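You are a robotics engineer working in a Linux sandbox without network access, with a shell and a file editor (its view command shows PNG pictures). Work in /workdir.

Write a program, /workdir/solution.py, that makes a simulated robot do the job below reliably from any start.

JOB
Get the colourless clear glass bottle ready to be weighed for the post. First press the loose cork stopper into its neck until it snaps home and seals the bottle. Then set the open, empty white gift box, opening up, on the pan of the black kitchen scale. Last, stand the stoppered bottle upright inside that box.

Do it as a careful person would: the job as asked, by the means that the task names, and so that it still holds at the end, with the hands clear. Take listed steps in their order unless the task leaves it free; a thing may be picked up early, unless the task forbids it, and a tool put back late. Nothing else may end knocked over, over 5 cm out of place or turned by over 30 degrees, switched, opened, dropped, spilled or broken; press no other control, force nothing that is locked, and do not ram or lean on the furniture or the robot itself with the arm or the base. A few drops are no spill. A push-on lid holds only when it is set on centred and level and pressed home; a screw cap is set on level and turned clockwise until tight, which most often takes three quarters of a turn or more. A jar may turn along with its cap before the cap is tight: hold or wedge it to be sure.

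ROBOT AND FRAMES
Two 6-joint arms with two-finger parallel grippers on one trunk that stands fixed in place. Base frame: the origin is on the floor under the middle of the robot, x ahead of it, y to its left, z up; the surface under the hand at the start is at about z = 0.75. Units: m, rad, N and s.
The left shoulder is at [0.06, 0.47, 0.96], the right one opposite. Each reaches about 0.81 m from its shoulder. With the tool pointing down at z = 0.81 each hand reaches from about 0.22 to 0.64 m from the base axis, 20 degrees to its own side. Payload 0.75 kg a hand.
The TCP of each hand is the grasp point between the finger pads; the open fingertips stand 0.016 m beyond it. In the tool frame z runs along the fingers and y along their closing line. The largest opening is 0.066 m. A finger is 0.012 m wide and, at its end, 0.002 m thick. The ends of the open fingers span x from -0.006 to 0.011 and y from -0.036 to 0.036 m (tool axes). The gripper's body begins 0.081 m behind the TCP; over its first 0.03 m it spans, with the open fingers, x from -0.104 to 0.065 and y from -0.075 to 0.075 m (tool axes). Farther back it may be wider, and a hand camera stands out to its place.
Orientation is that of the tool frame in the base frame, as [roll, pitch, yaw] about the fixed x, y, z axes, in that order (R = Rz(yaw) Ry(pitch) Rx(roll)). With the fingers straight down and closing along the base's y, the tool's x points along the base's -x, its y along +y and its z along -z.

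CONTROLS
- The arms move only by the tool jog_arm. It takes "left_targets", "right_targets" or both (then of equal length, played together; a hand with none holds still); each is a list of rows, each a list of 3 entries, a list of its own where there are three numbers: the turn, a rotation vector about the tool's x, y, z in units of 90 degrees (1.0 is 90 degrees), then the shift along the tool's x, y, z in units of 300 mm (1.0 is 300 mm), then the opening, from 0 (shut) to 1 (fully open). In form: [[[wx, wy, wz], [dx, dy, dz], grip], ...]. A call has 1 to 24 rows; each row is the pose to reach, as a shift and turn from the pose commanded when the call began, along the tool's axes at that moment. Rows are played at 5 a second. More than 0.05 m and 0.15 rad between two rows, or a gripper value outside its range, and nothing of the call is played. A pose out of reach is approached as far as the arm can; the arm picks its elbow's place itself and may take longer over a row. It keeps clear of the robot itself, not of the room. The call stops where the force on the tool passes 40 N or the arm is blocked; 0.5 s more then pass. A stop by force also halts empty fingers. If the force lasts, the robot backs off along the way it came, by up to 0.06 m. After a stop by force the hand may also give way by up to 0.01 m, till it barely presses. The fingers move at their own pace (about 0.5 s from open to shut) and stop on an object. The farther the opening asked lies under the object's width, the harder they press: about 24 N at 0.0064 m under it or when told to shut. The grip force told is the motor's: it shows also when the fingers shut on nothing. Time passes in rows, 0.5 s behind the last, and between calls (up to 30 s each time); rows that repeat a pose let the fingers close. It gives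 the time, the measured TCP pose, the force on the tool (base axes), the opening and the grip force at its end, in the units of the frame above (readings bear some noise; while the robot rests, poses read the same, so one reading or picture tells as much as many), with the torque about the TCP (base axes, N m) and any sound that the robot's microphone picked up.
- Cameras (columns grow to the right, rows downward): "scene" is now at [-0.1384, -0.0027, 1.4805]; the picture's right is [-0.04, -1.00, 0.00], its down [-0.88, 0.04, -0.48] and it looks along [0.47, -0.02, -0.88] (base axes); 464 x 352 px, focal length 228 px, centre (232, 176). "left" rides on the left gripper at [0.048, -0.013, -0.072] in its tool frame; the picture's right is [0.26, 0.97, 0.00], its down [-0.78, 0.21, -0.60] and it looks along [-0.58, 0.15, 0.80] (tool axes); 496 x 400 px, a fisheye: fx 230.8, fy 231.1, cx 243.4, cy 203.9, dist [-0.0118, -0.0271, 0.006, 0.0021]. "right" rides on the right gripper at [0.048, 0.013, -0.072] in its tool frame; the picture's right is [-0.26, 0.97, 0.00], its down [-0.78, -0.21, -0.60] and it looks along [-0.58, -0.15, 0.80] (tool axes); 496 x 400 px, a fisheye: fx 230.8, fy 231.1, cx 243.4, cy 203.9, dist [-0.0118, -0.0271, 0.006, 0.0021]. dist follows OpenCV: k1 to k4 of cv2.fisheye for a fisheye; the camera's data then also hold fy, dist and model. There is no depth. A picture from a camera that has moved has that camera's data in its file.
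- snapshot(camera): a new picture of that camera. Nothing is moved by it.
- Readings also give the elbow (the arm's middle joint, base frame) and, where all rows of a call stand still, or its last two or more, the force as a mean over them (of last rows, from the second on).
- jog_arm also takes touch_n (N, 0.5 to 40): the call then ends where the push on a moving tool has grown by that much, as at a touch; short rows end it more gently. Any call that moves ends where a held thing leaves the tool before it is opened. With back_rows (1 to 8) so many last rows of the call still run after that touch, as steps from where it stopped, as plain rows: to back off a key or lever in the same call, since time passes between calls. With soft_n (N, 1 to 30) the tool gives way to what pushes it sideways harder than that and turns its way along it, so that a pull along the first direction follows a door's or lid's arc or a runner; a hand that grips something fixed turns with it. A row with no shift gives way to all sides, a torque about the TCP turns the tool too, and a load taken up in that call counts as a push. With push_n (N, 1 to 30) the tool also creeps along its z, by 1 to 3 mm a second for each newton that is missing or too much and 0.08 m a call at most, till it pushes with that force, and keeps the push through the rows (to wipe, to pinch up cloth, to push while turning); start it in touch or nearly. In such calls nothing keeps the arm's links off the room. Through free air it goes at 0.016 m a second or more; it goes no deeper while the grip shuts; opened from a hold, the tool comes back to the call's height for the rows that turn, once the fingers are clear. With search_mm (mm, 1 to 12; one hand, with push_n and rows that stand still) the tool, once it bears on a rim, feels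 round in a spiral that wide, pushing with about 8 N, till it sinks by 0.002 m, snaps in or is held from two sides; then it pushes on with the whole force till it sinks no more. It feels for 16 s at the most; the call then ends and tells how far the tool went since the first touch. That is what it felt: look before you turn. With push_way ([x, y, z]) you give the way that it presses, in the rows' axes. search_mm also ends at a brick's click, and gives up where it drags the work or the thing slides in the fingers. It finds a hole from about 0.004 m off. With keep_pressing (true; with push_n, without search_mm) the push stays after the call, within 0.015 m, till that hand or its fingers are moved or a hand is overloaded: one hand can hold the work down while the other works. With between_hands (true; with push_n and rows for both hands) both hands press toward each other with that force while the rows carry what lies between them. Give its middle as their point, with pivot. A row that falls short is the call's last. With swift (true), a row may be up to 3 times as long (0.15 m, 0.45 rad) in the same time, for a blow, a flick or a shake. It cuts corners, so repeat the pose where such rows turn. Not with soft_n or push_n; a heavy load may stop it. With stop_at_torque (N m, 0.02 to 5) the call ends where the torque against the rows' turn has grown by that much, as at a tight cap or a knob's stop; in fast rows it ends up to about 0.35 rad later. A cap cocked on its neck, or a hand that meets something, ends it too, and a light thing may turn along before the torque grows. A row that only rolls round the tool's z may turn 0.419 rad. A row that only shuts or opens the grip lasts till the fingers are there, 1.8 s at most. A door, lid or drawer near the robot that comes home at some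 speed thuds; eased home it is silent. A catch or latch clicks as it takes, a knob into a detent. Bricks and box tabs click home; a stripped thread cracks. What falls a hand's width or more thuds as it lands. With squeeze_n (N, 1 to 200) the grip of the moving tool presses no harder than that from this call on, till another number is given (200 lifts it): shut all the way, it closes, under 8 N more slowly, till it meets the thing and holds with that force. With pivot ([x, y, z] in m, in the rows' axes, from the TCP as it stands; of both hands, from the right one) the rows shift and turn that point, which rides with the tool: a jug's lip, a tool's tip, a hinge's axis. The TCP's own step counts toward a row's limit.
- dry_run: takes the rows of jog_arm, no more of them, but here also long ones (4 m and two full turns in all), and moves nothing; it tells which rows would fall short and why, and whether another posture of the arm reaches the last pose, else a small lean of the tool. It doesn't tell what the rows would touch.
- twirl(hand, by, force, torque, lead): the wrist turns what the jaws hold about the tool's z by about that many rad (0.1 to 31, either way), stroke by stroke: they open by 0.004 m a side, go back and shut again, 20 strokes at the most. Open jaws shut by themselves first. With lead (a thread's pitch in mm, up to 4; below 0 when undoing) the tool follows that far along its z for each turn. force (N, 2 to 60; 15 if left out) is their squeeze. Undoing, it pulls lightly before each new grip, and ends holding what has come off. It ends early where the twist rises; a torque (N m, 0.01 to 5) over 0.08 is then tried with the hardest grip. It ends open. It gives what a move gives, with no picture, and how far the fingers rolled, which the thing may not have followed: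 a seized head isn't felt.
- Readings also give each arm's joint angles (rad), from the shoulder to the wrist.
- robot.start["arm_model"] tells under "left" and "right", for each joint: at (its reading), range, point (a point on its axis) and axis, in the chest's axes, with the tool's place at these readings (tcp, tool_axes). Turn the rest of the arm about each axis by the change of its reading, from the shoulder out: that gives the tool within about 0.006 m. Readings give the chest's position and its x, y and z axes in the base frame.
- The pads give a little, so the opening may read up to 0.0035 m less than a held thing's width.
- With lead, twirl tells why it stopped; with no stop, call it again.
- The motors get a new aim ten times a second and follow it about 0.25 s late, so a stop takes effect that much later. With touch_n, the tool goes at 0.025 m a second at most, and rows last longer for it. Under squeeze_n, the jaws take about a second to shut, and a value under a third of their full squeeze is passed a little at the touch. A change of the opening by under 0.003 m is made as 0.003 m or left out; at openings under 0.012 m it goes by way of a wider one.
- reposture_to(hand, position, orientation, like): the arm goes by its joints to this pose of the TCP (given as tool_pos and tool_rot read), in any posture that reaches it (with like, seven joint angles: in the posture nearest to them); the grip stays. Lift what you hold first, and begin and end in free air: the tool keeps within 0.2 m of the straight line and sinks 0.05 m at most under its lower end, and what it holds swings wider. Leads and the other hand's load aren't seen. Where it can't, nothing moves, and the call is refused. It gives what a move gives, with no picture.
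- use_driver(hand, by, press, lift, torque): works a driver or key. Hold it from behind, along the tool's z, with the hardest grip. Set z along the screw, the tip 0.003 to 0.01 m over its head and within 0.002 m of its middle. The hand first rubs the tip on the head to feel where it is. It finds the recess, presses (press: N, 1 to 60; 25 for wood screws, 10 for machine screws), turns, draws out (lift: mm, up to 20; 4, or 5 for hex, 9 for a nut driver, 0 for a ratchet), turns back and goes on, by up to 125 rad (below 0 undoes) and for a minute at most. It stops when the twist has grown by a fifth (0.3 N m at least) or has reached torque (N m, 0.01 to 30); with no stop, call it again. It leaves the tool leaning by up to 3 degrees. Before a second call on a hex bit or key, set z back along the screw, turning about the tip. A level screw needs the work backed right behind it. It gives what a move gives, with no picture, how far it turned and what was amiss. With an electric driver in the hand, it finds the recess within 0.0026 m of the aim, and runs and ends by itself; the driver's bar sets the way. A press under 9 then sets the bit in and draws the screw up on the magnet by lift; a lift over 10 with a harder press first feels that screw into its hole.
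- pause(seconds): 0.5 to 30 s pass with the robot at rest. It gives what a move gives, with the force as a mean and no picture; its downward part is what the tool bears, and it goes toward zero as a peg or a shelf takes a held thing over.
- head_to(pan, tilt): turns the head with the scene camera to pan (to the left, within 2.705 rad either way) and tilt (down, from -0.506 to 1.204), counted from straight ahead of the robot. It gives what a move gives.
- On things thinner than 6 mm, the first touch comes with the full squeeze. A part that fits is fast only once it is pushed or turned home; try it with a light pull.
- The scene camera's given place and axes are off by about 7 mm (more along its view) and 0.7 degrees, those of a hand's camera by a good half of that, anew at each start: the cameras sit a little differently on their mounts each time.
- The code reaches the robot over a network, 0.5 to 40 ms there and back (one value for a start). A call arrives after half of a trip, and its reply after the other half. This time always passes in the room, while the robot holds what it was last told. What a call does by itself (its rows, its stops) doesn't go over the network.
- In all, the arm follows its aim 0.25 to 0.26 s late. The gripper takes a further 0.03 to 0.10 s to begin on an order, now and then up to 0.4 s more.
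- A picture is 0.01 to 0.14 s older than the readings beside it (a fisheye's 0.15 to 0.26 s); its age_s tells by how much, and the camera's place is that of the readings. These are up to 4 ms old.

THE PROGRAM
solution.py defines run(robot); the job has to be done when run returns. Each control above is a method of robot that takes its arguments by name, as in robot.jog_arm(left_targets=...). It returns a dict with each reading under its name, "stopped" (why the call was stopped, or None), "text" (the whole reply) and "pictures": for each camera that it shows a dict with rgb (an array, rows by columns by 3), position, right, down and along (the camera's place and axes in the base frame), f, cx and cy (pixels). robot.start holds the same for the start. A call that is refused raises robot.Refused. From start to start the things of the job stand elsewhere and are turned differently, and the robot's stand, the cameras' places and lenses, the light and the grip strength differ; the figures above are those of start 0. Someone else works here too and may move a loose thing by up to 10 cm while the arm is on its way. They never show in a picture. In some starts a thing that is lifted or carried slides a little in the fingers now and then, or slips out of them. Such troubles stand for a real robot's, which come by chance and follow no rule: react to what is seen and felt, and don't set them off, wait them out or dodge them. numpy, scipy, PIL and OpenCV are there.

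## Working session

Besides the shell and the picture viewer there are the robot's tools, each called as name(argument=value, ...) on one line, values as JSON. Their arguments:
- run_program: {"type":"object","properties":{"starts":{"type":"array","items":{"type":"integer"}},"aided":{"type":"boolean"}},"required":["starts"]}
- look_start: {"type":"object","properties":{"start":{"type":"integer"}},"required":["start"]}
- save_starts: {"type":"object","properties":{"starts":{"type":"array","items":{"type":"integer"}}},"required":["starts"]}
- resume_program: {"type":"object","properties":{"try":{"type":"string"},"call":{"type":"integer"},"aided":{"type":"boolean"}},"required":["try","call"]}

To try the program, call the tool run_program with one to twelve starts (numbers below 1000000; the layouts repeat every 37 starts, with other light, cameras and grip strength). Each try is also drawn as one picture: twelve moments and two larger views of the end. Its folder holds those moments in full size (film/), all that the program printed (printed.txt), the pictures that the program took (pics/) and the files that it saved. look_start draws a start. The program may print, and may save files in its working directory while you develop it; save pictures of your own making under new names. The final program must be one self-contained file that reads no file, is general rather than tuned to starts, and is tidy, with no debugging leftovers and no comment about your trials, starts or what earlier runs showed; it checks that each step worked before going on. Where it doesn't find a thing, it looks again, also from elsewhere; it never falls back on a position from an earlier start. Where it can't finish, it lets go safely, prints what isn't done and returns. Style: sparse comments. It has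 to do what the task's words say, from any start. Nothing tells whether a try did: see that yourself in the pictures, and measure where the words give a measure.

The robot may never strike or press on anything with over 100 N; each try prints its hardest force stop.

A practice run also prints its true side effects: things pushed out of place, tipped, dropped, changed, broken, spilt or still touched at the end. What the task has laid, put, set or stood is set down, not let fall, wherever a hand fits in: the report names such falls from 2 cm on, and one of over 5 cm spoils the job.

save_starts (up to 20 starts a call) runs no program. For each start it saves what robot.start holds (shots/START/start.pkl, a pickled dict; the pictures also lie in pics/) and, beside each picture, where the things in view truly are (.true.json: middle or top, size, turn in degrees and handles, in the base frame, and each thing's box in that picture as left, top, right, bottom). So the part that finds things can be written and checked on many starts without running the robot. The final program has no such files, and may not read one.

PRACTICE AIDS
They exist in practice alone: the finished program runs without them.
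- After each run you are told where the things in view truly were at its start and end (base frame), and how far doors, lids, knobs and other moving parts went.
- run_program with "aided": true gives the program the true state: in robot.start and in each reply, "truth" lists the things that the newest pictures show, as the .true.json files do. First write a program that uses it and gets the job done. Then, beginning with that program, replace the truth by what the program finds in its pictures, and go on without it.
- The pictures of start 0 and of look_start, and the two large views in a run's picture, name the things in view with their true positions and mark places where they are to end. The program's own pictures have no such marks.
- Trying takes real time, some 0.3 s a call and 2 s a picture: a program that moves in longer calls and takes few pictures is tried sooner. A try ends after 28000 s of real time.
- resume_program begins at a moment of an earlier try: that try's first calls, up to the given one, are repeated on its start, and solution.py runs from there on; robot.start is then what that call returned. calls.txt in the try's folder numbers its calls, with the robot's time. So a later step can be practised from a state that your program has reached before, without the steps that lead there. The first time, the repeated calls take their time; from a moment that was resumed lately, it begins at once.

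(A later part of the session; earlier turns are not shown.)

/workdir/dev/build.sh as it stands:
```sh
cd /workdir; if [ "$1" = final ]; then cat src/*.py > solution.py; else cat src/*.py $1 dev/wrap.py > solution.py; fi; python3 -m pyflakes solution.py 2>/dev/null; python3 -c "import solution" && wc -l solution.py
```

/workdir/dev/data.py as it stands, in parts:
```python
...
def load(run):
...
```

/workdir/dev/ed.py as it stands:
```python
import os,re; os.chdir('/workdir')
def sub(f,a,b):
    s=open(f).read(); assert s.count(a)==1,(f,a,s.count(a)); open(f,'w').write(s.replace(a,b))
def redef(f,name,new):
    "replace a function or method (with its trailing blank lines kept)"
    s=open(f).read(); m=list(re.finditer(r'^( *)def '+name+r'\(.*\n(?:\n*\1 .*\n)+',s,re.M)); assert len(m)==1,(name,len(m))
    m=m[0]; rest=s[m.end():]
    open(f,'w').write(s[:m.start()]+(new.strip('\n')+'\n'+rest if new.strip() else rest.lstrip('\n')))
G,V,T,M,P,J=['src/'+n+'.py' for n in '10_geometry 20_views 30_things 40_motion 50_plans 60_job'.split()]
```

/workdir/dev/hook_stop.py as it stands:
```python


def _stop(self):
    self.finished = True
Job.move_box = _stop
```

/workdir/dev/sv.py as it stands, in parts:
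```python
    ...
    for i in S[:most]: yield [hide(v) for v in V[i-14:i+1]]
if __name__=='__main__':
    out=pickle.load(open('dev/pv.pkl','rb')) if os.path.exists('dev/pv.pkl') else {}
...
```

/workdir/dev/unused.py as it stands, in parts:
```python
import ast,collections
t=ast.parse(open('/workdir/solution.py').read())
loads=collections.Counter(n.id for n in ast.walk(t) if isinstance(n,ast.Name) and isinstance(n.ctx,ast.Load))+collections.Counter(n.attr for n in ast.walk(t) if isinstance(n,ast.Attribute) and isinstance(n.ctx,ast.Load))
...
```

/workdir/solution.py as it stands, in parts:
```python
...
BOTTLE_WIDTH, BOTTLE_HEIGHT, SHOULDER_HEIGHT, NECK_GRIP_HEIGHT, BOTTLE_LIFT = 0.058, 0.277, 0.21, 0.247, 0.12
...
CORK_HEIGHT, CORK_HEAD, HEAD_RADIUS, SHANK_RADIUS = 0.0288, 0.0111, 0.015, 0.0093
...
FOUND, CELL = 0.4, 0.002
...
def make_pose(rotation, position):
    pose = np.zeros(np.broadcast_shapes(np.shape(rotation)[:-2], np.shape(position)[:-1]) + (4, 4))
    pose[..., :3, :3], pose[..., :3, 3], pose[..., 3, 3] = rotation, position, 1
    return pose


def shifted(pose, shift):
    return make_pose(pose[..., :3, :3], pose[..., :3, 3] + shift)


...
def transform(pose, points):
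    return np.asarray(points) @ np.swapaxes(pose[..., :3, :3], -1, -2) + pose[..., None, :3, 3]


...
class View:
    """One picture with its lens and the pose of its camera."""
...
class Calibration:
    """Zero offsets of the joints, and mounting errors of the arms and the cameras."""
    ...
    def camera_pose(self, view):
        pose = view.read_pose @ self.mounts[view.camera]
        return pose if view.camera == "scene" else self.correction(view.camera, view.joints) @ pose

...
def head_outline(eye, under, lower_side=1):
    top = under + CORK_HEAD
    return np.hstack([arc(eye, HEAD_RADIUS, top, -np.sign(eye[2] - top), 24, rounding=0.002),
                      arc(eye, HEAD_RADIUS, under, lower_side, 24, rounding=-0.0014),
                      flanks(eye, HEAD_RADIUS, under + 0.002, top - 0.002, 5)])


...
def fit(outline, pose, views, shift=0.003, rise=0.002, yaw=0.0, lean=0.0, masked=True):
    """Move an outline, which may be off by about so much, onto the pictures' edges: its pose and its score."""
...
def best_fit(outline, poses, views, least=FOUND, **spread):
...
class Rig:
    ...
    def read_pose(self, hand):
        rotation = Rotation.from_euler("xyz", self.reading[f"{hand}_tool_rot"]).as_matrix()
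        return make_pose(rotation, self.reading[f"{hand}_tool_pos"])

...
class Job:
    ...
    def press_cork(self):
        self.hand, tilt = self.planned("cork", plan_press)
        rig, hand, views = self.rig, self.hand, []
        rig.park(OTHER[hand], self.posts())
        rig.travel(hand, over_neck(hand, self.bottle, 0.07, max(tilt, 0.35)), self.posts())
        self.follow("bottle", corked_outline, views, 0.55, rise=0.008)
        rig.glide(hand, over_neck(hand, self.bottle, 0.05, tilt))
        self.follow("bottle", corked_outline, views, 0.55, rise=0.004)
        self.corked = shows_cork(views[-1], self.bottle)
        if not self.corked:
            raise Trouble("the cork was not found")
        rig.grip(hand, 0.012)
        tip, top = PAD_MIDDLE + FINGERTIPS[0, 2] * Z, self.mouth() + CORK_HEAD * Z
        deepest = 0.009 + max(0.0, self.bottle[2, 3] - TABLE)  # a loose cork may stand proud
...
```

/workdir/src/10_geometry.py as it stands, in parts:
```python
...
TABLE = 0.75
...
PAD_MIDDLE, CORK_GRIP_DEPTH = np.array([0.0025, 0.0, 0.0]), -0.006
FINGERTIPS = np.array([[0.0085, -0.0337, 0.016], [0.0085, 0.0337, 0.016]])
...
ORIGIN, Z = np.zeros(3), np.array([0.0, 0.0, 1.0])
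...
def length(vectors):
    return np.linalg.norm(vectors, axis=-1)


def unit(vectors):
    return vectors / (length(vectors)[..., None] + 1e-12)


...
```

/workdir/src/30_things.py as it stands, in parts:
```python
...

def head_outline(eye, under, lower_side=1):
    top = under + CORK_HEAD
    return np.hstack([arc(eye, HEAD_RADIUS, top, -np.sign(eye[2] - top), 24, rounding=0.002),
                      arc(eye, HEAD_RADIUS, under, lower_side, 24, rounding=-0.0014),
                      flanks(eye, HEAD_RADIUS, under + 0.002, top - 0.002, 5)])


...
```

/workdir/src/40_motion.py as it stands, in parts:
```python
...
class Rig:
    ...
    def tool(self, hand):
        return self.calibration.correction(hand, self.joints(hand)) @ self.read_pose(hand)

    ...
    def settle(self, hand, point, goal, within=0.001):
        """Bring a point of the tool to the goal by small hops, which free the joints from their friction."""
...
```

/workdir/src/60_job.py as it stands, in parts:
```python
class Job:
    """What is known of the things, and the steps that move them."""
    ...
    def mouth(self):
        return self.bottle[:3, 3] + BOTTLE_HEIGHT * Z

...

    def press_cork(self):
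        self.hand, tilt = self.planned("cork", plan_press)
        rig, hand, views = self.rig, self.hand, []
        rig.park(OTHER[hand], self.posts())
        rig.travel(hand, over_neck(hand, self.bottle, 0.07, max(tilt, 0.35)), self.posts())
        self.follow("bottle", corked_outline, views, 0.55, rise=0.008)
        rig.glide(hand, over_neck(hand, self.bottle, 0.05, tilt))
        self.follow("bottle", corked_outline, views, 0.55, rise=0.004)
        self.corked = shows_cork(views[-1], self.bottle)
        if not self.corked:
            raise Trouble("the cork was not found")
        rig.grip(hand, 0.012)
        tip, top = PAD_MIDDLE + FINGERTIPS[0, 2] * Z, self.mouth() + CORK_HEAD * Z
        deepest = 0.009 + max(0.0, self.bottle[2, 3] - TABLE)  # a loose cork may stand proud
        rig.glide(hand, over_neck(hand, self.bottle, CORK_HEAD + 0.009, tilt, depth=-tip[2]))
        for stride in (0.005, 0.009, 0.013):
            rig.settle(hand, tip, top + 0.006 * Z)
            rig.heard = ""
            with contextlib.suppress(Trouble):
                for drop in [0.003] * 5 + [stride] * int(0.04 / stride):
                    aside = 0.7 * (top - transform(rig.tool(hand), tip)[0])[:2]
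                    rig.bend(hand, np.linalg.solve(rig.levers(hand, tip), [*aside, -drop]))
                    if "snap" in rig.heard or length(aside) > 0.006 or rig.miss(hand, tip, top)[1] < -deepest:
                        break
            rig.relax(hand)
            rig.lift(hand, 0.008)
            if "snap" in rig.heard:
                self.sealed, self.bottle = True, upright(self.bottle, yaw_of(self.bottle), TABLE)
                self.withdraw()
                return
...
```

```bash
cd /workdir && cat > dev/lean_data.py <<'E'
import sys,re,glob,os,pickle,json
out=[]
for d in sorted(glob.glob('runs/0[12]*')):
    if not (os.path.exists(d+'/dev.txt') and os.path.exists(d+'/cal.pkl') and os.path.exists(d+'/log.pkl')): continue
    cases=[];cur=None
    for l in open(d+'/dev.txt'):
        if '== press_cork' in l: cur=[];cases.append(cur)
        elif '== ' in l: cur=None
        m=re.match(r'\[(\d+)\] corked (\w+) (\w+) s=(\S+) (\[.*?\]) d (\[.*?\])',l)
        if m and cur is not None: cur.append((int(m[1]),m[2],m[3],float(m[4]),json.loads(m[5]),json.loads(m[6])))
    cases=[c for c in cases if c]
    if not cases: continue
    L=pickle.load(open(d+'/log.pkl','rb')); cal=pickle.load(open(d+'/cal.pkl','rb'))
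    for c in cases:
        idx=sorted({x[0] for x in c}); cam={'l':'left','r':'right'}[c[0][2][0]]
        try: pics=[L[i][2]['pictures'][cam] for i in idx]
        except KeyError: continue
        rd=[{k:v for k,v in L[i-1][2].items() if 'tool' in k} for i in idx]
        tr=[t for t in L[idx[-1]][2].get('truth',[]) if 'clear gift' in t['name']]
        out.append(dict(run=d[5:],cam=cam,pics=pics,rd=rd,cal=cal,lines=c,truth=tr))
pickle.dump(out,open('dev/lean.pkl','wb')); print(len(out))
E
python3 dev/lean_data.py
cat > dev/lean.py <<'E'
import sys,pickle; sys.path.insert(0,'/workdir')
from solution import *
def views(c):
    cal=Calibration(); cal.__dict__.update(c['cal']); h=c['cam']; out=[]
    for p,r in zip(c['pics'],c['rd']):
        v=View(h,p,make_pose(Rotation.from_euler('xyz',r[h+'_tool_rot']).as_matrix(),r[h+'_tool_pos'])); v.pose=cal.camera_pose(v); out.append(v)
    return out
cap=lambda eye: head_outline(eye,0.0)
if __name__=='__main__':
  for c in pickle.load(open('dev/lean.pkl','rb')):
    if c['run']<'019': continue
    V=views(c); l=c['lines']; prior=make_pose(np.eye(3),np.array(l[0][4])-np.array(l[0][5])/1e3); old=make_pose(np.eye(3),l[-1][4])
    head=best_fit(cap,[shifted(prior,(BOTTLE_HEIGHT+p)*Z) for p in (0.001,0.007,0.013)],V,0.2,lean=0.1)
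    if head is None: print(c['run'],'none'); continue
    s=fit(cap,head,V,lean=0.1)[1]
    top=transform(head,CORK_HEAD*Z)[0]
    T={t['name'][-6:]:t for t in c['truth']}
    tr=np.round((np.subtract(T['topper']['centre'],T['bottle']['centre'])-.137*Z)*1e3) if len(T)==2 else ''
    print(c['run'],len(V),'old %.2f new %.2f'%(l[-1][3],s),'lean',np.round(np.degrees(head[:2,2])),'top-old',np.round((top-old[:3,3]-(BOTTLE_HEIGHT+CORK_HEAD)*Z)*1e3,1),'true',tr,T.get('topper',{}).get('tilt'))
E
time python3 dev/lean.py
```

```text
119
019_start11 2 old 1.01 new 0.99 lean [0. 1.] top-old [ 0.3 -0.1 -0.5] true [0. 0. 1.] 0
019_start18 2 old 1.04 new 1.06 lean [ 2. -0.] top-old [ 0.3  0.1 -0.1] true [0. 0. 1.] 0
019_start20 2 old 1.22 new 1.30 lean [0. 2.] top-old [ 0.   0.2 -0.3] true [0. 0. 8.] 0
019_start26 2 old 1.21 new 1.27 lean [-0. -0.] top-old [-0.1 -0.   0.1] true [0. 0. 1.] 0
019_start37 2 old 1.11 new 1.18 lean [-0. -2.] top-old [ 0.1 -0.2 -0.2] true [0. 0. 1.] 0
019_start40 2 old 1.30 new 1.37 lean [-0. -0.] top-old [ 0.2 -0.2 -0.4] true [0. 0. 1.] 0
019_start43 2 old 0.93 new 0.95 lean [0. 1.] top-old [ 0.2 -0.  -0.2] true [0. 0. 1.] 0
019_start46 2 old 0.98 new 1.01 lean [-3.  3.] top-old [ 0.3 -0.  -1.1] true [0. 0. 8.] 1
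019_start55 2 old 1.06 new 1.08 lean [-1. -1.] top-old [ 0.3  0.2 -0.7] true [0. 0. 1.] 0
019_start56 2 old 1.13 new 1.18 lean [1. 2.] top-old [ 0.2  0.2 -0.2] true [0. 0. 1.] 0
020_start13 2 old 1.15 new 1.19 lean [-0. -1.] top-old [ 0.1 -0.1  0.1] true [0. 0. 1.] 0
020_start16 2 old 1.08 new 1.14 lean [ 1. -0.] top-old [-0.4  0.6  0.9] true [ 0. -1. 10.] 2
020_start28 2 old 1.13 new 1.21 lean [-2.  0.] top-old [-0.2  0.  -0.1] true [0. 0. 7.] 1
020_start7 2 old 1.10 new 1.11 lean [ 2. -2.] top-old [ 0.3 -0.1  0.3] true [0. 0. 1.] 0
022_start57 2 old 1.29 new 1.40 lean [-0.  0.] top-old [ 0.   0.  -0.2] true [0. 0. 1.] 0
022_start58 2 old 1.27 new 1.36 lean [2. 1.] top-old [0.1 0.3 0.5] true [0. 0. 1.] 0
022_start59 2 old 1.23 new 1.27 lean [-0. -0.] top-old [ 0.2 -0.2 -0.3] true [0. 0. 1.] 0
022_start60 2 old 1.08 new 1.13 lean [-1.  3.] top-old [-0.1  0.3 -0.1] true [0. 0. 8.] 1
022_start61 2 old 1.14 new 1.20 lean [-1. -2.] top-old [ 0.1 -0.4 -0.4] true [0. 0. 1.] 0
022_start62 2 old 1.24 new 1.33 lean [-1.  0.] top-old [-0.3  0.1  0. ] true [0. 0. 7.] 1
022_start63 2 old 1.13 new 1.21 lean [-1. -5.] top-old [-0.1 -0.6  0. ] true [0. 0. 1.] 0
022_start64 2 old 1.13 new 1.22 lean [ 2. -2.] top-old [-0.1  0.2  1. ] true [ 0.  0. 11.] 2
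022_start65 2 old 1.04 new 1.11 lean [-3.  3.] top-old [-0.2  0.2 -0.4] true [ 0.  0. 10.] 1
022_start66 2 old 1.04 new 1.08 lean [-2.  2.] top-old [ 0.2  0.2 -0.6] true [0. 0. 1.] 0
022_start67 2 old 1.17 new 1.23 lean [0. 2.] top-old [ 0.2 -0.1 -0.6] true [0. 0. 1.] 0
022_start68 2 old 1.03 new 1.14 lean [-2. -1.] top-old [ 0.2 -0.4 -0.8] true [0. 0. 1.] 0
023_start61 2 old 1.03 new 1.01 lean [ 2. -3.] top-old [-0.  -0.1  0.8] true [ 0.  0. 12.] 3
023_start69 2 old 1.03 new 1.04 lean [-3.  6.] top-old [-0.7  1.2  0.2] true [ 0.  0. 11.] 2
023_start70 2 old 1.08 new 1.09 lean [-2. -0.] top-old [ 0.1 -0.3 -0.6] true [0. 0. 1.] 0
023_start71 2 old 1.13 new 1.13 lean [1. 1.] top-old [ 0.2  0.2 -0.2] true [0. 0. 1.] 0
023_start72 2 old 1.21 new 1.30 lean [-0. -1.] top-old [ 0.2 -0.2 -0.3] true [0. 0. 1.] 0
023_start73 2 old 1.09 new 1.12 lean [-5.  2.] top-old [-2.9  2.2  2.3] true [0. 0. 1.] 0
023_start74 2 old 1.20 new 1.28 lean [-2. -1.] top-old [ 0.  -0.2 -0.3] true [0. 0. 1.] 0
023_start75 2 old 0.99 new 1.05 lean [-0. -4.] top-old [-0.3 -0.3  0.6] true [ 1.  0. 12.] 3
023_start76 2 old 1.32 new 1.44 lean [ 0. -1.] top-old [-0.  -0.1  0.1] true [0. 0. 1.] 0
023_start77 2 old 1.20 new 1.30 lean [-0. -1.] top-old [ 0.1 -0.2 -0.3] true [0. 0. 1.] 0
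023_start78 2 old 1.09 new 1.12 lean [ 1. -1.] top-old [ 0.1 -0.1  0.1] true [0. 0. 1.] 0
023_start79 2 old 1.31 new 1.40 lean [-0. -0.] top-old [ 0.  -0.2  0.1] true [0. 0. 1.] 0
024_start80 2 old 1.15 new 1.23 lean [1. 3.] top-old [ 0.5  0.1 -0.4] true [0. 0. 1.] 0
024_start81 2 old 1.01 new 1.02 lean [-1.  3.] top-old [-0.2  0.4  0.2] true [0. 0. 6.] 1
024_start82 2 old 1.16 new 1.20 lean [-1.  0.] top-old [ 0.2 -0.1 -0.5] true [0. 0. 1.] 0
024_start83 2 old 1.08 new 1.09 lean [ 1. -1.] top-old [ 0.2 -0.2 -0.2] true [0. 0. 1.] 0
024_start84 2 old 0.84 new 1.00 lean [3. 1.] top-old [-0.   0.5  0.9] true  None
024_start84 2 old 0.84 new 0.52 lean [-12.  10.] top-old [-3.8  3.7 17.7] true  None
024_start84 2 old 0.82 new 0.99 lean [3. 2.] top-old [-0.1  0.6  1. ] true  None
024_start84 2 old 0.81 new 0.99 lean [2. 2.] top-old [0.1 0.5 0.5] true  None
024_start84 2 old 0.81 new 0.99 lean [2. 3.] top-old [-0.   0.6  0.8] true  None
024_start84 2 old 0.84 new 0.98 lean [3. 1.] top-old [-0.3  0.6  1.1] true  None
024_start84 2 old 0.83 new 1.04 lean [-4.  5.] top-old [ 0.2  0.2 -1.3] true  None
024_start84 2 old 0.82 new 0.98 lean [3. 1.] top-old [-0.2  0.5  0.9] true  None
024_start84 2 old 0.80 new 1.00 lean [1. 2.] top-old [-0.4  0.6  0.9] true  None
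024_start84 2 old 0.81 new 1.00 lean [1. 2.] top-old [-0.   0.5  0.6] true  None
024_start84 2 old 0.84 new 0.99 lean [-0.  6.] top-old [ 0.7  0.3 -1. ] true  None
024_start85 2 old 1.17 new 1.21 lean [2. 0.] top-old [0.2 0.  0.3] true [0. 0. 1.] 0
024_start86 2 old 1.16 new 1.23 lean [-1.  3.] top-old [-0.   0.1 -0.5] true [0. 0. 1.] 0
024_start87 2 old 1.09 new 1.14 lean [ 2. -4.] top-old [-0.1 -0.   0.9] true [0. 0. 1.] 0
024_start88 2 old 1.28 new 1.36 lean [-0.  1.] top-old [ 0.2 -0.3 -0.8] true [0. 0. 1.] 0
024_start89 2 old 1.20 new 1.31 lean [-1. -1.] top-old [ 0.1 -0.2 -0. ] true [0. 0. 1.] 0
024_start90 2 old 1.05 new 1.09 lean [-2.  1.] top-old [-0.4  0.3  0.2] true [ 0. -1. 12.] 3
024_start90 2 old 1.20 new 1.26 lean [ 1. -1.] top-old [ 0.1 -0.2  0.3] true [0. 0. 1.] 0
024_start91 2 old 1.23 new 1.31 lean [-3.  3.] top-old [-0.2  0.1 -0.5] true [0. 0. 9.] 1
025_start84 2 old 0.85 new 0.83 lean [-2. -1.] top-old [-0.5  0.   0.1] true [ 0.  0. 12.] 3
025_start90 2 old 1.17 new 1.22 lean [-1. -0.] top-old [-0.  -0.1 -0.2] true [0. 0. 1.] 0
025_start92 2 old 1.12 new 1.15 lean [-2.  1.] top-old [ 0.1  0.4 -0.9] true [0. 0. 1.] 0
025_start93 2 old 1.23 new 1.30 lean [1. 2.] top-old [ 0.2 -0.1 -0.4] true [0. 0. 1.] 0
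025_start94 2 old 1.22 new 1.31 lean [-2.  1.] top-old [-0.2  0.2 -0. ] true [0. 0. 1.] 0
025_start95 2 old 1.30 new 1.38 lean [ 2. -0.] top-old [0.1 0.1 0.2] true [0. 0. 1.] 0
025_start96 2 old 1.19 new 1.23 lean [-0. -1.] top-old [ 0.2 -0.2 -0.2] true [0. 0. 1.] 0
025_start97 2 old 1.10 new 1.14 lean [-2.  2.] top-old [ 0.1 -0.  -0.5] true [0. 0. 1.] 0
025_start98 2 old 1.06 new 1.05 lean [-1. -1.] top-old [-0.4  0.1  0.4] true [ 0.  0. 12.] 3
025_start99 2 old 0.94 new 1.03 lean [-0.  1.] top-old [-0.3  0.6  0.9] true [ 0.  0. 10.] 2
026_start41 2 old 1.11 new 1.17 lean [2. 0.] top-old [ 0.4 -0.1 -0.5] true [0. 0. 1.] 0
026_start47 1 old 0.47 new 0.68 lean [ 3. -3.] top-old [ 0.4 -0.3  9.1] true [ 1.  0. 12.] 3
026_start47 2 old 0.84 new 0.81 lean [ 4. -3.] top-old [ 0.7 -0.5 -0.2] true [ 1.  0. 12.] 3
026_start48 2 old 0.98 new 0.90 lean [2. 1.] top-old [ -3.1   2.4 -10.5] true [ 1.  0. 12.] 3
026_start52 2 old 1.28 new 1.36 lean [-0.  1.] top-old [-0.  -0.1 -0.3] true [0. 0. 1.] 0
029_start120 1 old 0.42 new 0.77 lean [ 7. -8.] top-old [ 7.8 -9.3 -4.9] true [ 2. -2. 13.] 14
029_start120 2 old 0.78 new 0.88 lean [ 9. -9.] top-old [-0.4  0.1  3.4] true [ 2. -2. 13.] 14
029_start120 2 old 0.68 new 0.91 lean [ 5. -8.] top-old [-0.2 -0.4  1.5] true [ 1. -1. 13.] 11
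real	0m19.507s
user	0m37.193s
sys	0m0.605s
```

```bash
cd /workdir && python3 - <<'E'
import sys; sys.path.insert(0,'dev')
from ed import *
sub(V,"def head_outline(eye, under, lower_side=1):" ,"def head_outline(eye, under=0.0, lower_side=1):") if 'def head_outline' in open(V).read() else sub(T,"def head_outline(eye, under, lower_side=1):" ,"def head_outline(eye, under=0.0, lower_side=1):")
sub(J,"    def press_cork(self):\n",'''    def pressing_point(self, views):
        """The middle of the cork's top or, where the cork is cocked, its high side."""
        head = best_fit(head_outline, [shifted(self.bottle, BOTTLE_HEIGHT * Z)], views, lean=0.1)
        if head is None or head[2, 2] > np.cos(0.13):
            return self.mouth() + CORK_HEAD * Z
        uphill = unit(Z - head[2, 2] * head[:3, 2])
        return transform(head, CORK_HEAD * Z)[0] + 0.007 * uphill

    def press_cork(self):
''')
sub(J,"FINGERTIPS[0, 2] * Z, self.mouth() + CORK_HEAD * Z","FINGERTIPS[0, 2] * Z, self.pressing_point(views)")
sub(J,"deepest = 0.009 + max(0.0, self.bottle[2, 3] - TABLE)  #","deepest = 0.009 + max(0.0, top[2] - CORK_HEAD - BOTTLE_HEIGHT - TABLE)  #")
E
sh dev/build.sh final && python3 - <<'E'
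import sys; sys.path.insert(0,'/workdir/dev')
from lean import *
n=0
for c in pickle.load(open('/workdir/dev/lean.pkl','rb')):
    l=c['lines']; V=views(c)[-len(l[-1][2]):]
    j=Job.__new__(Job); j.bottle=make_pose(np.eye(3),l[-1][4])
    d=j.pressing_point(V)-j.mouth()-CORK_HEAD*Z; n+=1
    T={t['name'][-6:]:t for t in c['truth']}; tilt=T.get('topper',{}).get('tilt')
    if length(d)>1e-6 or (tilt or 0)>5: print(c['run'],len(V),len(l),np.round(d*1e3,1),tilt)
print(n)
E
sh dev/build.sh dev/hook_stop.py
```

```text
1425 solution.py
014_start9 2 4 [0. 0. 0.] 72
014_start9 2 4 [0. 0. 0.] 72
014_start9 2 4 [0. 0. 0.] 72
014_start9 1 4 [0. 0. 0.] 72
014_start9 2 4 [0. 0. 0.] 72
014_start9 2 4 [0. 0. 0.] 72
014_start9 2 4 [0. 0. 0.] 72
014_start9 1 4 [0. 0. 0.] 72
014_start9 1 1 [0. 0. 0.] 72
018_start18 1 1 [3.7 1.2 4.6] 33
018_start18 2 4 [ 5.2 -3.   0.9] 33
018_start18 2 4 [0. 0. 0.] 53
023_start69 2 4 [ 2.8 -4.2  1.3] 2
024_start84 2 4 [ 2.4 -6.3 -0.5] None
024_start84 2 4 [ 5.7 -4.5 -1.1] None
024_start84 2 4 [ 3.3 -5.7 -0.5] None
024_start84 2 4 [ 4.9 -5.4 -1.1] None
024_start84 2 4 [ 3.8 -5.6 -0.4] None
024_start84 2 4 [ 4.8 -5.4 -1.2] None
029_start120 1 1 [ 5.3 -2.6  3.7] 14
029_start120 1 4 [-5.2  5.   4.9] 14
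029_start120 2 4 [-3.8  5.5  2.6] 11
119
1486 solution.py
```

resume_program(try="028_start120", call=118, aided=true)

```text
start 120: the program ran to its end; ended at 414 s after 155 calls; force stops 0; side effects: none; picture: runs/030_start120/film.png
truly, at the start (base frame, m): clear gift bottle middle [0.397, 0.131, 0.888], turned -91.0 degrees; gift box middle [0.476, 0.029, 0.776], turned 102.0 degrees; kitchen scale pan top [0.368, -0.13, 0.768], turned -90.0 degrees; gift box top [0.476, 0.029, 0.754], turned 102.0 degrees; clear gift bottle stopper middle [0.32, 0.17, 0.764], turned -90.0 degrees; kitchen scale middle [0.35, -0.13, 0.759], turned -90.0 degrees; kitchen scale tare button middle [0.264, -0.185, 0.769], slid to -0.0 (shut 0.0, open 0.002)
truly, at the end (base frame, m): clear gift bottle middle [0.397, 0.131, 0.888], turned -91.0 degrees; gift box middle [0.476, 0.029, 0.776], turned 102.0 degrees; kitchen scale pan top [0.368, -0.13, 0.768], turned -90.0 degrees; gift box top [0.476, 0.029, 0.754], turned 102.0 degrees; clear gift bottle stopper middle [0.397, 0.131, 1.025], turned -73.0 degrees; sponge middle [0.6, 0.35, 0.766]; silver rhinestone strip middle [0.552, -0.37, 0.751], its own corners [[0.446, -0.333, 0.751], [0.442, -0.348, 0.751], [0.661, -0.399, 0.751], [0.665, -0.384, 0.751]], 100% lying open; dial middle [0.61, 0.205, 0.798], turned to 0.0 degrees (shut 0.0, open 355.0); kitchen scale tare button middle [0.264, -0.185, 0.769], slid to -0.0 (shut 0.0, open 0.002); kitchen timer middle [0.61, 0.205, 0.767], turned -80.0 degrees; kitchen scale middle [0.35, -0.13, 0.759], turned -90.0 degrees
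truly, parts that move: kitchen scale tare button slides from 0 (shut) to 2 (open) mm: -0 at the start, -0 to -0 on the way, -0 at the end; dial turns from 0 (shut) to 355 (open) degrees: 0 at the start, 0 to 0 on the way, 0 at the end
Looking again: the bottle is not where it was.
Not done: the box is not on the pan.
```

```bash
cd /workdir && cp keep/solution_027.py solution.py && d=$(ls -d runs/* | tail -1) && echo $d && cut -c1-150 $d/dev.txt | grep -v found | head -100
```

```text
runs/030_start120
[1] == withdraw 173
[1] == put_back 173
[3] grip l [0.3934, 0.1284, 1.1177] ld [0, 0, 1] F [-14, 12, -12] 0.066 
[4] == look_around 177
[51] calibrated 0.7325
[51] == press_cork 0
[51] plan press left 5
[54] corked expect l s=0.48 [0.3973, 0.1356, 0.7643] d [2.1, 0.3, 14.3] 0 [0.397, 0.131, 0.888] 0
[54] TROUBLE the bottle is not where it was
[54] == withdraw 0
[54] == put_back 0
[56] grip l [0.3995, 0.1336, 1.1104] ld [-1, -1, 0] F [-12, 12, -11] 0.066 
[57] == look_around 277
[104] == press_cork 0
[104] plan press left 5
[107] corked expect l s=0.46 [0.3973, 0.1359, 0.7654] d [2.3, 0.6, 15.4] 0 [0.397, 0.131, 0.888] 0
[107] corked follow l s=0.52 [0.4026, 0.1304, 0.7594] d [5.4, -5.5, -6.0] 0 [0.397, 0.131, 0.888] 0
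[110] corked expect l s=0.84 [0.4002, 0.1329, 0.7613] d [-2.4, 2.5, 1.9] 0 [0.397, 0.131, 0.888] 0
[110] corked follow ll s=0.69 [0.4006, 0.1325, 0.7609] d [0.4, -0.4, -0.4] 0 [0.397, 0.131, 0.888] 0
[111] grip l [0.4053, 0.1273, 1.0825] ld [-2, 0, 1] F [-11, 11, -7] 0.0121 
[117] settle l [0.3977, 0.1359, 1.0765] ld [-3, -1, -5] F [1, 1, 4] 0.0121 
[118] bend l [0.3967, 0.1365, 1.0718] ld [-2, -1, -3] F [-3, 4, 1] 0.0121 
[119] bend l [0.3964, 0.136, 1.0705] ld [-1, -1, -5] F [-6, 8, 0] 0.0121 
[120] bend l [0.3964, 0.136, 1.0703] ld [-1, -1, -8] F [-3, 3, 7] 0.0121 
[121] bend l [0.3965, 0.1359, 1.0702] ld [0, -1, -11] F [-14, 14, 0] 0.0121 
[122] bend l [0.3965, 0.1359, 1.0701] ld [0, -2, -14] F [-10, 9, 7] 0.0121 
[123] bend l [0.3966, 0.1358, 1.07] ld [1, -2, -18] F [-9, 9, 9] 0.0121 
[124] bend l [0.3966, 0.1358, 1.07] ld [1, -1, -23] F [-3, 2, 19] 0.0121 
[125] bend l [0.3967, 0.136, 1.0697] ld [1, -2, -28] F [-5, 4, 22] 0.0121 
[126] bend l [0.3966, 0.136, 1.0696] ld [2, -2, -33] F [-6, 6, 23] 0.0121 
[127] bend l [0.3966, 0.1362, 1.0695] ld [2, -2, -38] F [-18, 15, 16] 0.0121 
[128] bend l [0.3967, 0.1362, 1.0694] ld [2, -2, -43] F [-9, 8, 30] 0.0121 
[129] bend l [0.3976, 0.1358, 1.0629] ld [1, -1, -41] F [-2, 2, 32] 0.0121 
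[130] bend l [0.3981, 0.1365, 1.061] ld [0, -2, -44] F [-4, 3, 33] 0.0121 
[138] settle l [0.3981, 0.1356, 1.0757] ld [-3, -1, -5] F [-1, 1, 4] 0.0121 
[139] bend l [0.3973, 0.1356, 1.0722] ld [-3, -1, -4] F [3, -2, 8] 0.0121 
[140] bend l [0.3971, 0.1357, 1.069] ld [-3, -1, -4] F [4, -2, 7] 0.0121 
[141] bend l [0.3968, 0.1361, 1.0662] ld [-3, -1, -4] F [2, -2, 7] 0.0121 
[142] bend l [0.3972, 0.1354, 1.0632] ld [-3, -1, -4] F [0, 0, 5] 0.0121 
[143] bend l [0.3968, 0.1359, 1.0608] ld [-2, -1, -5] F [2, -3, 9] 0.0121 
[144] bend l [0.3968, 0.1354, 1.0562] ld [-2, -1, -9] F [2, -3, 14] 0.0121 
[145] bend l [0.3967, 0.1355, 1.0559] ld [-1, -1, -18] F [1, 0, 18] 0.0121 
[146] bend l [0.3968, 0.1356, 1.0557] ld [-1, -1, -26] F [-14, 14, 12] 0.0121 
[147] >> ['heard: snap'] None
[147] bend l [0.397, 0.1353, 1.0546] ld [-1, -1, -34] F [3, -3, 35] 0.0121 
[151] == withdraw 408
[151] == put_back 408
[153] grip l [0.3976, 0.1363, 1.1009] ld [-1, -1, 1] F [-17, 16, -14] 0.066 
[154] == move_box 412
[154] == put_back 412
[154] == withdraw 412
[154] == put_back 412
[155] grip l [0.4044, 0.3595, 1.1282] ld [-7, -2, 8] F [14, -1, 8] 0.066 
```

```bash
cd /workdir && cp -r src keep/src_030 && python3 - <<'E'
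import sys; sys.path.insert(0,'dev')
from ed import *
redef(J,'pressing_point','''    def sight_top(self, views):
        """The middle of the cork's top and, where the cork is cocked, the direction of its high side."""
        head = best_fit(head_outline, [shifted(self.bottle, BOTTLE_HEIGHT * Z)], views, lean=0.1)
        if head is None or head[2, 2] > np.cos(0.15):
            return self.mouth() + CORK_HEAD * Z, ORIGIN
        return transform(head, CORK_HEAD * Z)[0], unit(Z - head[2, 2] * head[:3, 2])
''')
sub(J,"        tip, top = PAD_MIDDLE + FINGERTIPS[0, 2] * Z, self.pressing_point(views)\n","        tip = PAD_MIDDLE + FINGERTIPS[0, 2] * Z\n        top, uphill = self.sight_top(views)\n")
sub(J,"rig.settle(hand, tip, top + 0.006 * Z)","rig.settle(hand, tip, top + 0.006 * Z + 0.003 * uphill)")
sub(J,'''                for drop in [0.003] * 5 + [stride] * int(0.04 / stride):
                    aside = 0.7 * (top - transform(rig.tool(hand), tip)[0])[:2]
''','''                for count, drop in enumerate([0.003] * 5 + [stride] * int(0.04 / stride)):
                    aim = top + uphill * np.clip(0.002 * count, 0.003, 0.009)  # drags a cocked cork upright
                    aside = 0.7 * (aim - transform(rig.tool(hand), tip)[0])[:2]
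''')
E
sh dev/build.sh dev/hook_stop.py
```

```text
1487 solution.py
```

resume_program(try="028_start120", call=118, aided=true)

```text
start 120: the program ran to its end; ended at 408 s after 152 calls; force stops 1, the hardest at 40 N; side effects: none; picture: runs/031_start120/film.png
truly, at the start (base frame, m): clear gift bottle middle [0.397, 0.131, 0.888], turned -91.0 degrees; gift box middle [0.476, 0.029, 0.776], turned 102.0 degrees; kitchen scale pan top [0.368, -0.13, 0.768], turned -90.0 degrees; gift box top [0.476, 0.029, 0.754], turned 102.0 degrees; clear gift bottle stopper middle [0.32, 0.17, 0.764], turned -90.0 degrees; kitchen scale middle [0.35, -0.13, 0.759], turned -90.0 degrees; kitchen scale tare button middle [0.264, -0.185, 0.769], slid to -0.0 (shut 0.0, open 0.002)
truly, at the end (base frame, m): clear gift bottle middle [0.397, 0.131, 0.888], turned -91.0 degrees; gift box middle [0.476, 0.029, 0.776], turned 102.0 degrees; kitchen scale pan top [0.368, -0.13, 0.768], turned -90.0 degrees; gift box top [0.476, 0.029, 0.754], turned 102.0 degrees; clear gift bottle stopper middle [0.397, 0.131, 1.025], turned -72.0 degrees; sponge middle [0.6, 0.35, 0.766]; silver rhinestone strip middle [0.552, -0.37, 0.751], its own corners [[0.446, -0.333, 0.751], [0.442, -0.348, 0.751], [0.661, -0.399, 0.751], [0.665, -0.384, 0.751]], 100% lying open; dial middle [0.61, 0.205, 0.798], turned to 0.0 degrees (shut 0.0, open 355.0); kitchen scale tare button middle [0.264, -0.185, 0.769], slid to -0.0 (shut 0.0, open 0.002); kitchen timer middle [0.61, 0.205, 0.767], turned -80.0 degrees; kitchen scale middle [0.35, -0.13, 0.759], turned -90.0 degrees
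truly, parts that move: kitchen scale tare button slides from 0 (shut) to 2 (open) mm: -0 at the start, -0 to -0 on the way, -0 at the end; dial turns from 0 (shut) to 355 (open) degrees: 0 at the start, 0 to 0 on the way, 0 at the end
Looking again: the bottle is not where it was.
Not done: the box is not on the pan.
```

resume_program(try="028_start120", call=181, aided=true)

```text
start 120: the program ran to its end; ended at 354 s after 76 calls; force stops 3, the hardest at 40 N; side effects: none; picture: runs/032_start120/film.png
truly, at the start (base frame, m): clear gift bottle middle [0.397, 0.131, 0.888], turned -91.0 degrees; gift box middle [0.476, 0.029, 0.776], turned 102.0 degrees; kitchen scale pan top [0.368, -0.13, 0.768], turned -90.0 degrees; gift box top [0.476, 0.029, 0.754], turned 102.0 degrees; clear gift bottle stopper middle [0.32, 0.17, 0.764], turned -90.0 degrees; kitchen scale middle [0.35, -0.13, 0.759], turned -90.0 degrees; kitchen scale tare button middle [0.264, -0.185, 0.769], slid to -0.0 (shut 0.0, open 0.002)
truly, at the end (base frame, m): clear gift bottle middle [0.397, 0.131, 0.888], turned -91.0 degrees; gift box middle [0.476, 0.029, 0.776], turned 102.0 degrees; kitchen scale pan top [0.368, -0.13, 0.768], turned -90.0 degrees; gift box top [0.476, 0.029, 0.754], turned 102.0 degrees; clear gift bottle stopper middle [0.397, 0.131, 1.025], turned -73.0 degrees; silver rhinestone strip middle [0.552, -0.37, 0.751], its own corners [[0.446, -0.333, 0.751], [0.442, -0.348, 0.751], [0.661, -0.399, 0.751], [0.665, -0.384, 0.751]], 100% lying open; sponge middle [0.6, 0.35, 0.766]; kitchen scale tare button middle [0.264, -0.185, 0.769], slid to -0.0 (shut 0.0, open 0.002); dial middle [0.61, 0.205, 0.798], turned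 to 0.0 degrees (shut 0.0, open 355.0); kitchen scale middle [0.35, -0.13, 0.759], turned -90.0 degrees
truly, parts that move: kitchen scale tare button slides from 0 (shut) to 2 (open) mm: -0 at the start, -0 to -0 on the way, -0 at the end; dial turns from 0 (shut) to 355 (open) degrees: 0 at the start, 0 to 0 on the way, 0 at the end
Not done: the box is not on the pan.
```

```bash
cd /workdir && cp keep/solution_027.py solution.py && for d in $(ls -d runs/* | tail -2); do echo $d && cut -c1-150 $d/dev.txt | grep -v -E "found|==|grip" | head -70; done
```

```text
runs/031_start120
[51] calibrated 0.7348
[51] plan press left 5
[54] corked expect l s=0.44 [0.3974, 0.1353, 0.7642] d [1.9, 0.3, 14.2] 0 [0.397, 0.131, 0.888] 0
[54] TROUBLE the bottle is not where it was
[104] plan press left 5
[107] corked expect l s=0.41 [0.3952, 0.139, 0.7642] d [0.1, 3.6, 14.2] 0 [0.397, 0.131, 0.888] 0
[107] corked follow l s=0.45 [0.3926, 0.1406, 0.7712] d [-2.7, 1.7, 7.1] 0 [0.397, 0.131, 0.888] 0
[110] corked expect l s=0.73 [0.3968, 0.1356, 0.7664] d [4.2, -5.0, -4.9] 0 [0.397, 0.131, 0.888] 0
[110] corked follow l s=0.77 [0.3985, 0.134, 0.7633] d [1.7, -1.6, -3.1] 0 [0.397, 0.131, 0.888] 0
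[114] settle l [0.3997, 0.1324, 1.073] ld [-3, 0, -4] F [4, -1, 8] 0.0121 
[115] bend l [0.3999, 0.1323, 1.0711] ld [-2, 0, -5] F [0, 1, 4] 0.0121 
[116] bend l [0.4002, 0.1322, 1.0707] ld [-3, 0, -7] F [9, -10, 18] 0.0121 
[117] bend l [0.4001, 0.1324, 1.0707] ld [-3, 1, -10] F [13, -12, 21] 0.0121 
[118] bend l [0.3994, 0.1331, 1.0704] ld [-4, 1, -13] F [12, -11, 22] 0.0121 
[119] bend l [0.3959, 0.1355, 1.0633] ld [-2, 1, -9] F [8, -8, 15] 0.0121 
[120] bend l [0.396, 0.1356, 1.0627] ld [-2, 1, -13] F [0, -2, 11] 0.0121 
[121] bend l [0.3955, 0.1363, 1.0617] ld [-2, 1, -17] F [-4, 3, 11] 0.0121 
[122] bend l [0.3956, 0.1364, 1.0609] ld [-1, 1, -21] F [8, -10, 27] 0.0121 
[123] bend l [0.3962, 0.1366, 1.0598] ld [-1, 1, -25] F [1, -2, 20] 0.0121 
[124] bend l [0.3961, 0.1364, 1.0588] ld [-1, 1, -29] F [4, -4, 26] 0.0121 
[125] >> ['stopped in row 1 (left hand): the force on the tool passed its limit at 40 N (the readings are from after the stop); the commanded pose is 
[126] TROUBLE stopped in row 1 (left hand): the force on the tool passed its limit at 40 N (the readings are from after the stop)
[134] settle l [0.4005, 0.1322, 1.0727] ld [0, -2, 2] F [3, -2, 7] 0.0121 
[135] bend l [0.4001, 0.1329, 1.0696] ld [0, -2, 2] F [-1, 1, 4] 0.0121 
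[136] bend l [0.4008, 0.1319, 1.0647] ld [0, -1, 4] F [-5, 6, -2] 0.0121 
[137] bend l [0.4006, 0.1322, 1.0628] ld [-1, -1, 3] F [-1, 2, 2] 0.0121 
[138] bend l [0.3996, 0.1332, 1.0596] ld [-2, 0, 3] F [-4, 4, 0] 0.0121 
[139] bend l [0.3988, 0.1339, 1.0574] ld [-3, 1, 2] F [8, -7, 12] 0.0121 
[140] bend l [0.3977, 0.1347, 1.0562] ld [-3, 2, -6] F [10, -8, 19] 0.0121 
[141] bend l [0.3952, 0.1366, 1.0561] ld [-2, 1, -14] F [13, -12, 30] 0.0121 
[142] >> ['heard: snap'] None
[142] bend l [0.3947, 0.1368, 1.0552] ld [-1, 0, -22] F [-5, 5, 20] 0.0121 
runs/032_start120
[49] calibrated 0.7437
[49] plan press left 5
[52] corked expect l s=0.56 [0.397, 0.1362, 0.7647] d [1.7, 0.7, 15.2] 0 [0.397, 0.131, 0.888] 0
[52] corked follow l s=0.60 [0.4037, 0.1293, 0.755] d [6.7, -6.9, -9.7] 0 [0.397, 0.131, 0.888] 0
[55] corked expect l s=0.81 [0.4012, 0.1315, 0.7571] d [-2.5, 2.2, 2.1] 0 [0.397, 0.131, 0.888] 0
[55] corked follow ll s=0.68 [0.4008, 0.1318, 0.7585] d [-0.4, 0.3, 1.4] 0 [0.397, 0.131, 0.888] 0
[60] settle l [0.3994, 0.1321, 1.0732] ld [1, 1, -13] F [2, -1, 5] 0.0115 
[61] bend l [0.3992, 0.133, 1.0703] ld [1, 0, -13] F [8, -6, 15] 0.0115 
[62] bend l [0.3993, 0.1331, 1.0701] ld [1, 0, -15] F [4, -3, 13] 0.0115 
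[63] bend l [0.3994, 0.133, 1.0701] ld [1, 0, -18] F [6, -4, 16] 0.0115 
[64] bend l [0.399, 0.1335, 1.07] ld [0, 1, -21] F [2, 0, 13] 0.0115 
[65] bend l [0.3969, 0.1354, 1.063] ld [1, 2, -17] F [2, -4, 5] 0.0115 
[66] bend l [0.396, 0.1363, 1.0558] ld [1, 2, -15] F [12, -12, 20] 0.0115 
[67] bend l [0.3961, 0.1363, 1.0556] ld [1, 2, -20] F [12, -13, 23] 0.0115 
[68] bend l [0.3961, 0.1363, 1.0555] ld [1, 3, -24] F [10, -12, 24] 0.0115 
[69] >> ['heard: snap'] None
[69] bend l [0.3951, 0.1376, 1.0547] ld [2, 2, -28] F [-7, 6, 12] 0.0115 
```

```bash
cd /workdir && python3 - <<'E'
import sys; sys.path.insert(0,'dev')
from ed import *
sub(J,'corked_outline, views, 0.55, rise=0.008)','corked_outline, views, FOUND, rise=0.008)')
E
sh dev/build.sh final && cp solution.py keep/solution_033.py && cp -r src keep/src_033 && diff keep/solution_027.py solution.py; grep -n -E "open\(|pickle|truth|savez|imwrite" solution.py; awk 'length>120' solution.py | wc -l
```

```text
1426 solution.py
398c398
< def head_outline(eye, under, lower_side=1):
---
> def head_outline(eye, under=0.0, lower_side=1):
1276a1277,1283
>     def sight_top(self, views):
>         """The middle of the cork's top and, where the cork is cocked, the direction of its high side."""
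>         head = best_fit(head_outline, [shifted(self.bottle, BOTTLE_HEIGHT * Z)], views, lean=0.1)
>         if head is None or head[2, 2] > np.cos(0.15):
>             return self.mouth() + CORK_HEAD * Z, ORIGIN
>         return transform(head, CORK_HEAD * Z)[0], unit(Z - head[2, 2] * head[:3, 2])
> 
1282c1289
<         self.follow("bottle", corked_outline, views, 0.55, rise=0.008)
---
>         self.follow("bottle", corked_outline, views, FOUND, rise=0.008)
1289,1290c1296,1298
<         tip, top = PAD_MIDDLE + FINGERTIPS[0, 2] * Z, self.mouth() + CORK_HEAD * Z
<         deepest = 0.009 + max(0.0, self.bottle[2, 3] - TABLE)  # a loose cork may stand proud
---
>         tip = PAD_MIDDLE + FINGERTIPS[0, 2] * Z
>         top, uphill = self.sight_top(views)
>         deepest = 0.009 + max(0.0, top[2] - CORK_HEAD - BOTTLE_HEIGHT - TABLE)  # a loose cork may stand proud
1293c1301
<             rig.settle(hand, tip, top + 0.006 * Z)
---
>             rig.settle(hand, tip, top + 0.006 * Z + 0.003 * uphill)
1296,1297c1304,1306
<                 for drop in [0.003] * 5 + [stride] * int(0.04 / stride):
<                     aside = 0.7 * (top - transform(rig.tool(hand), tip)[0])[:2]
---
>                 for count, drop in enumerate([0.003] * 5 + [stride] * int(0.04 / stride)):
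>                     aim = top + uphill * np.clip(0.002 * count, 0.003, 0.009)  # drags a cocked cork upright
>                     aside = 0.7 * (aim - transform(rig.tool(hand), tip)[0])[:2]
0
```

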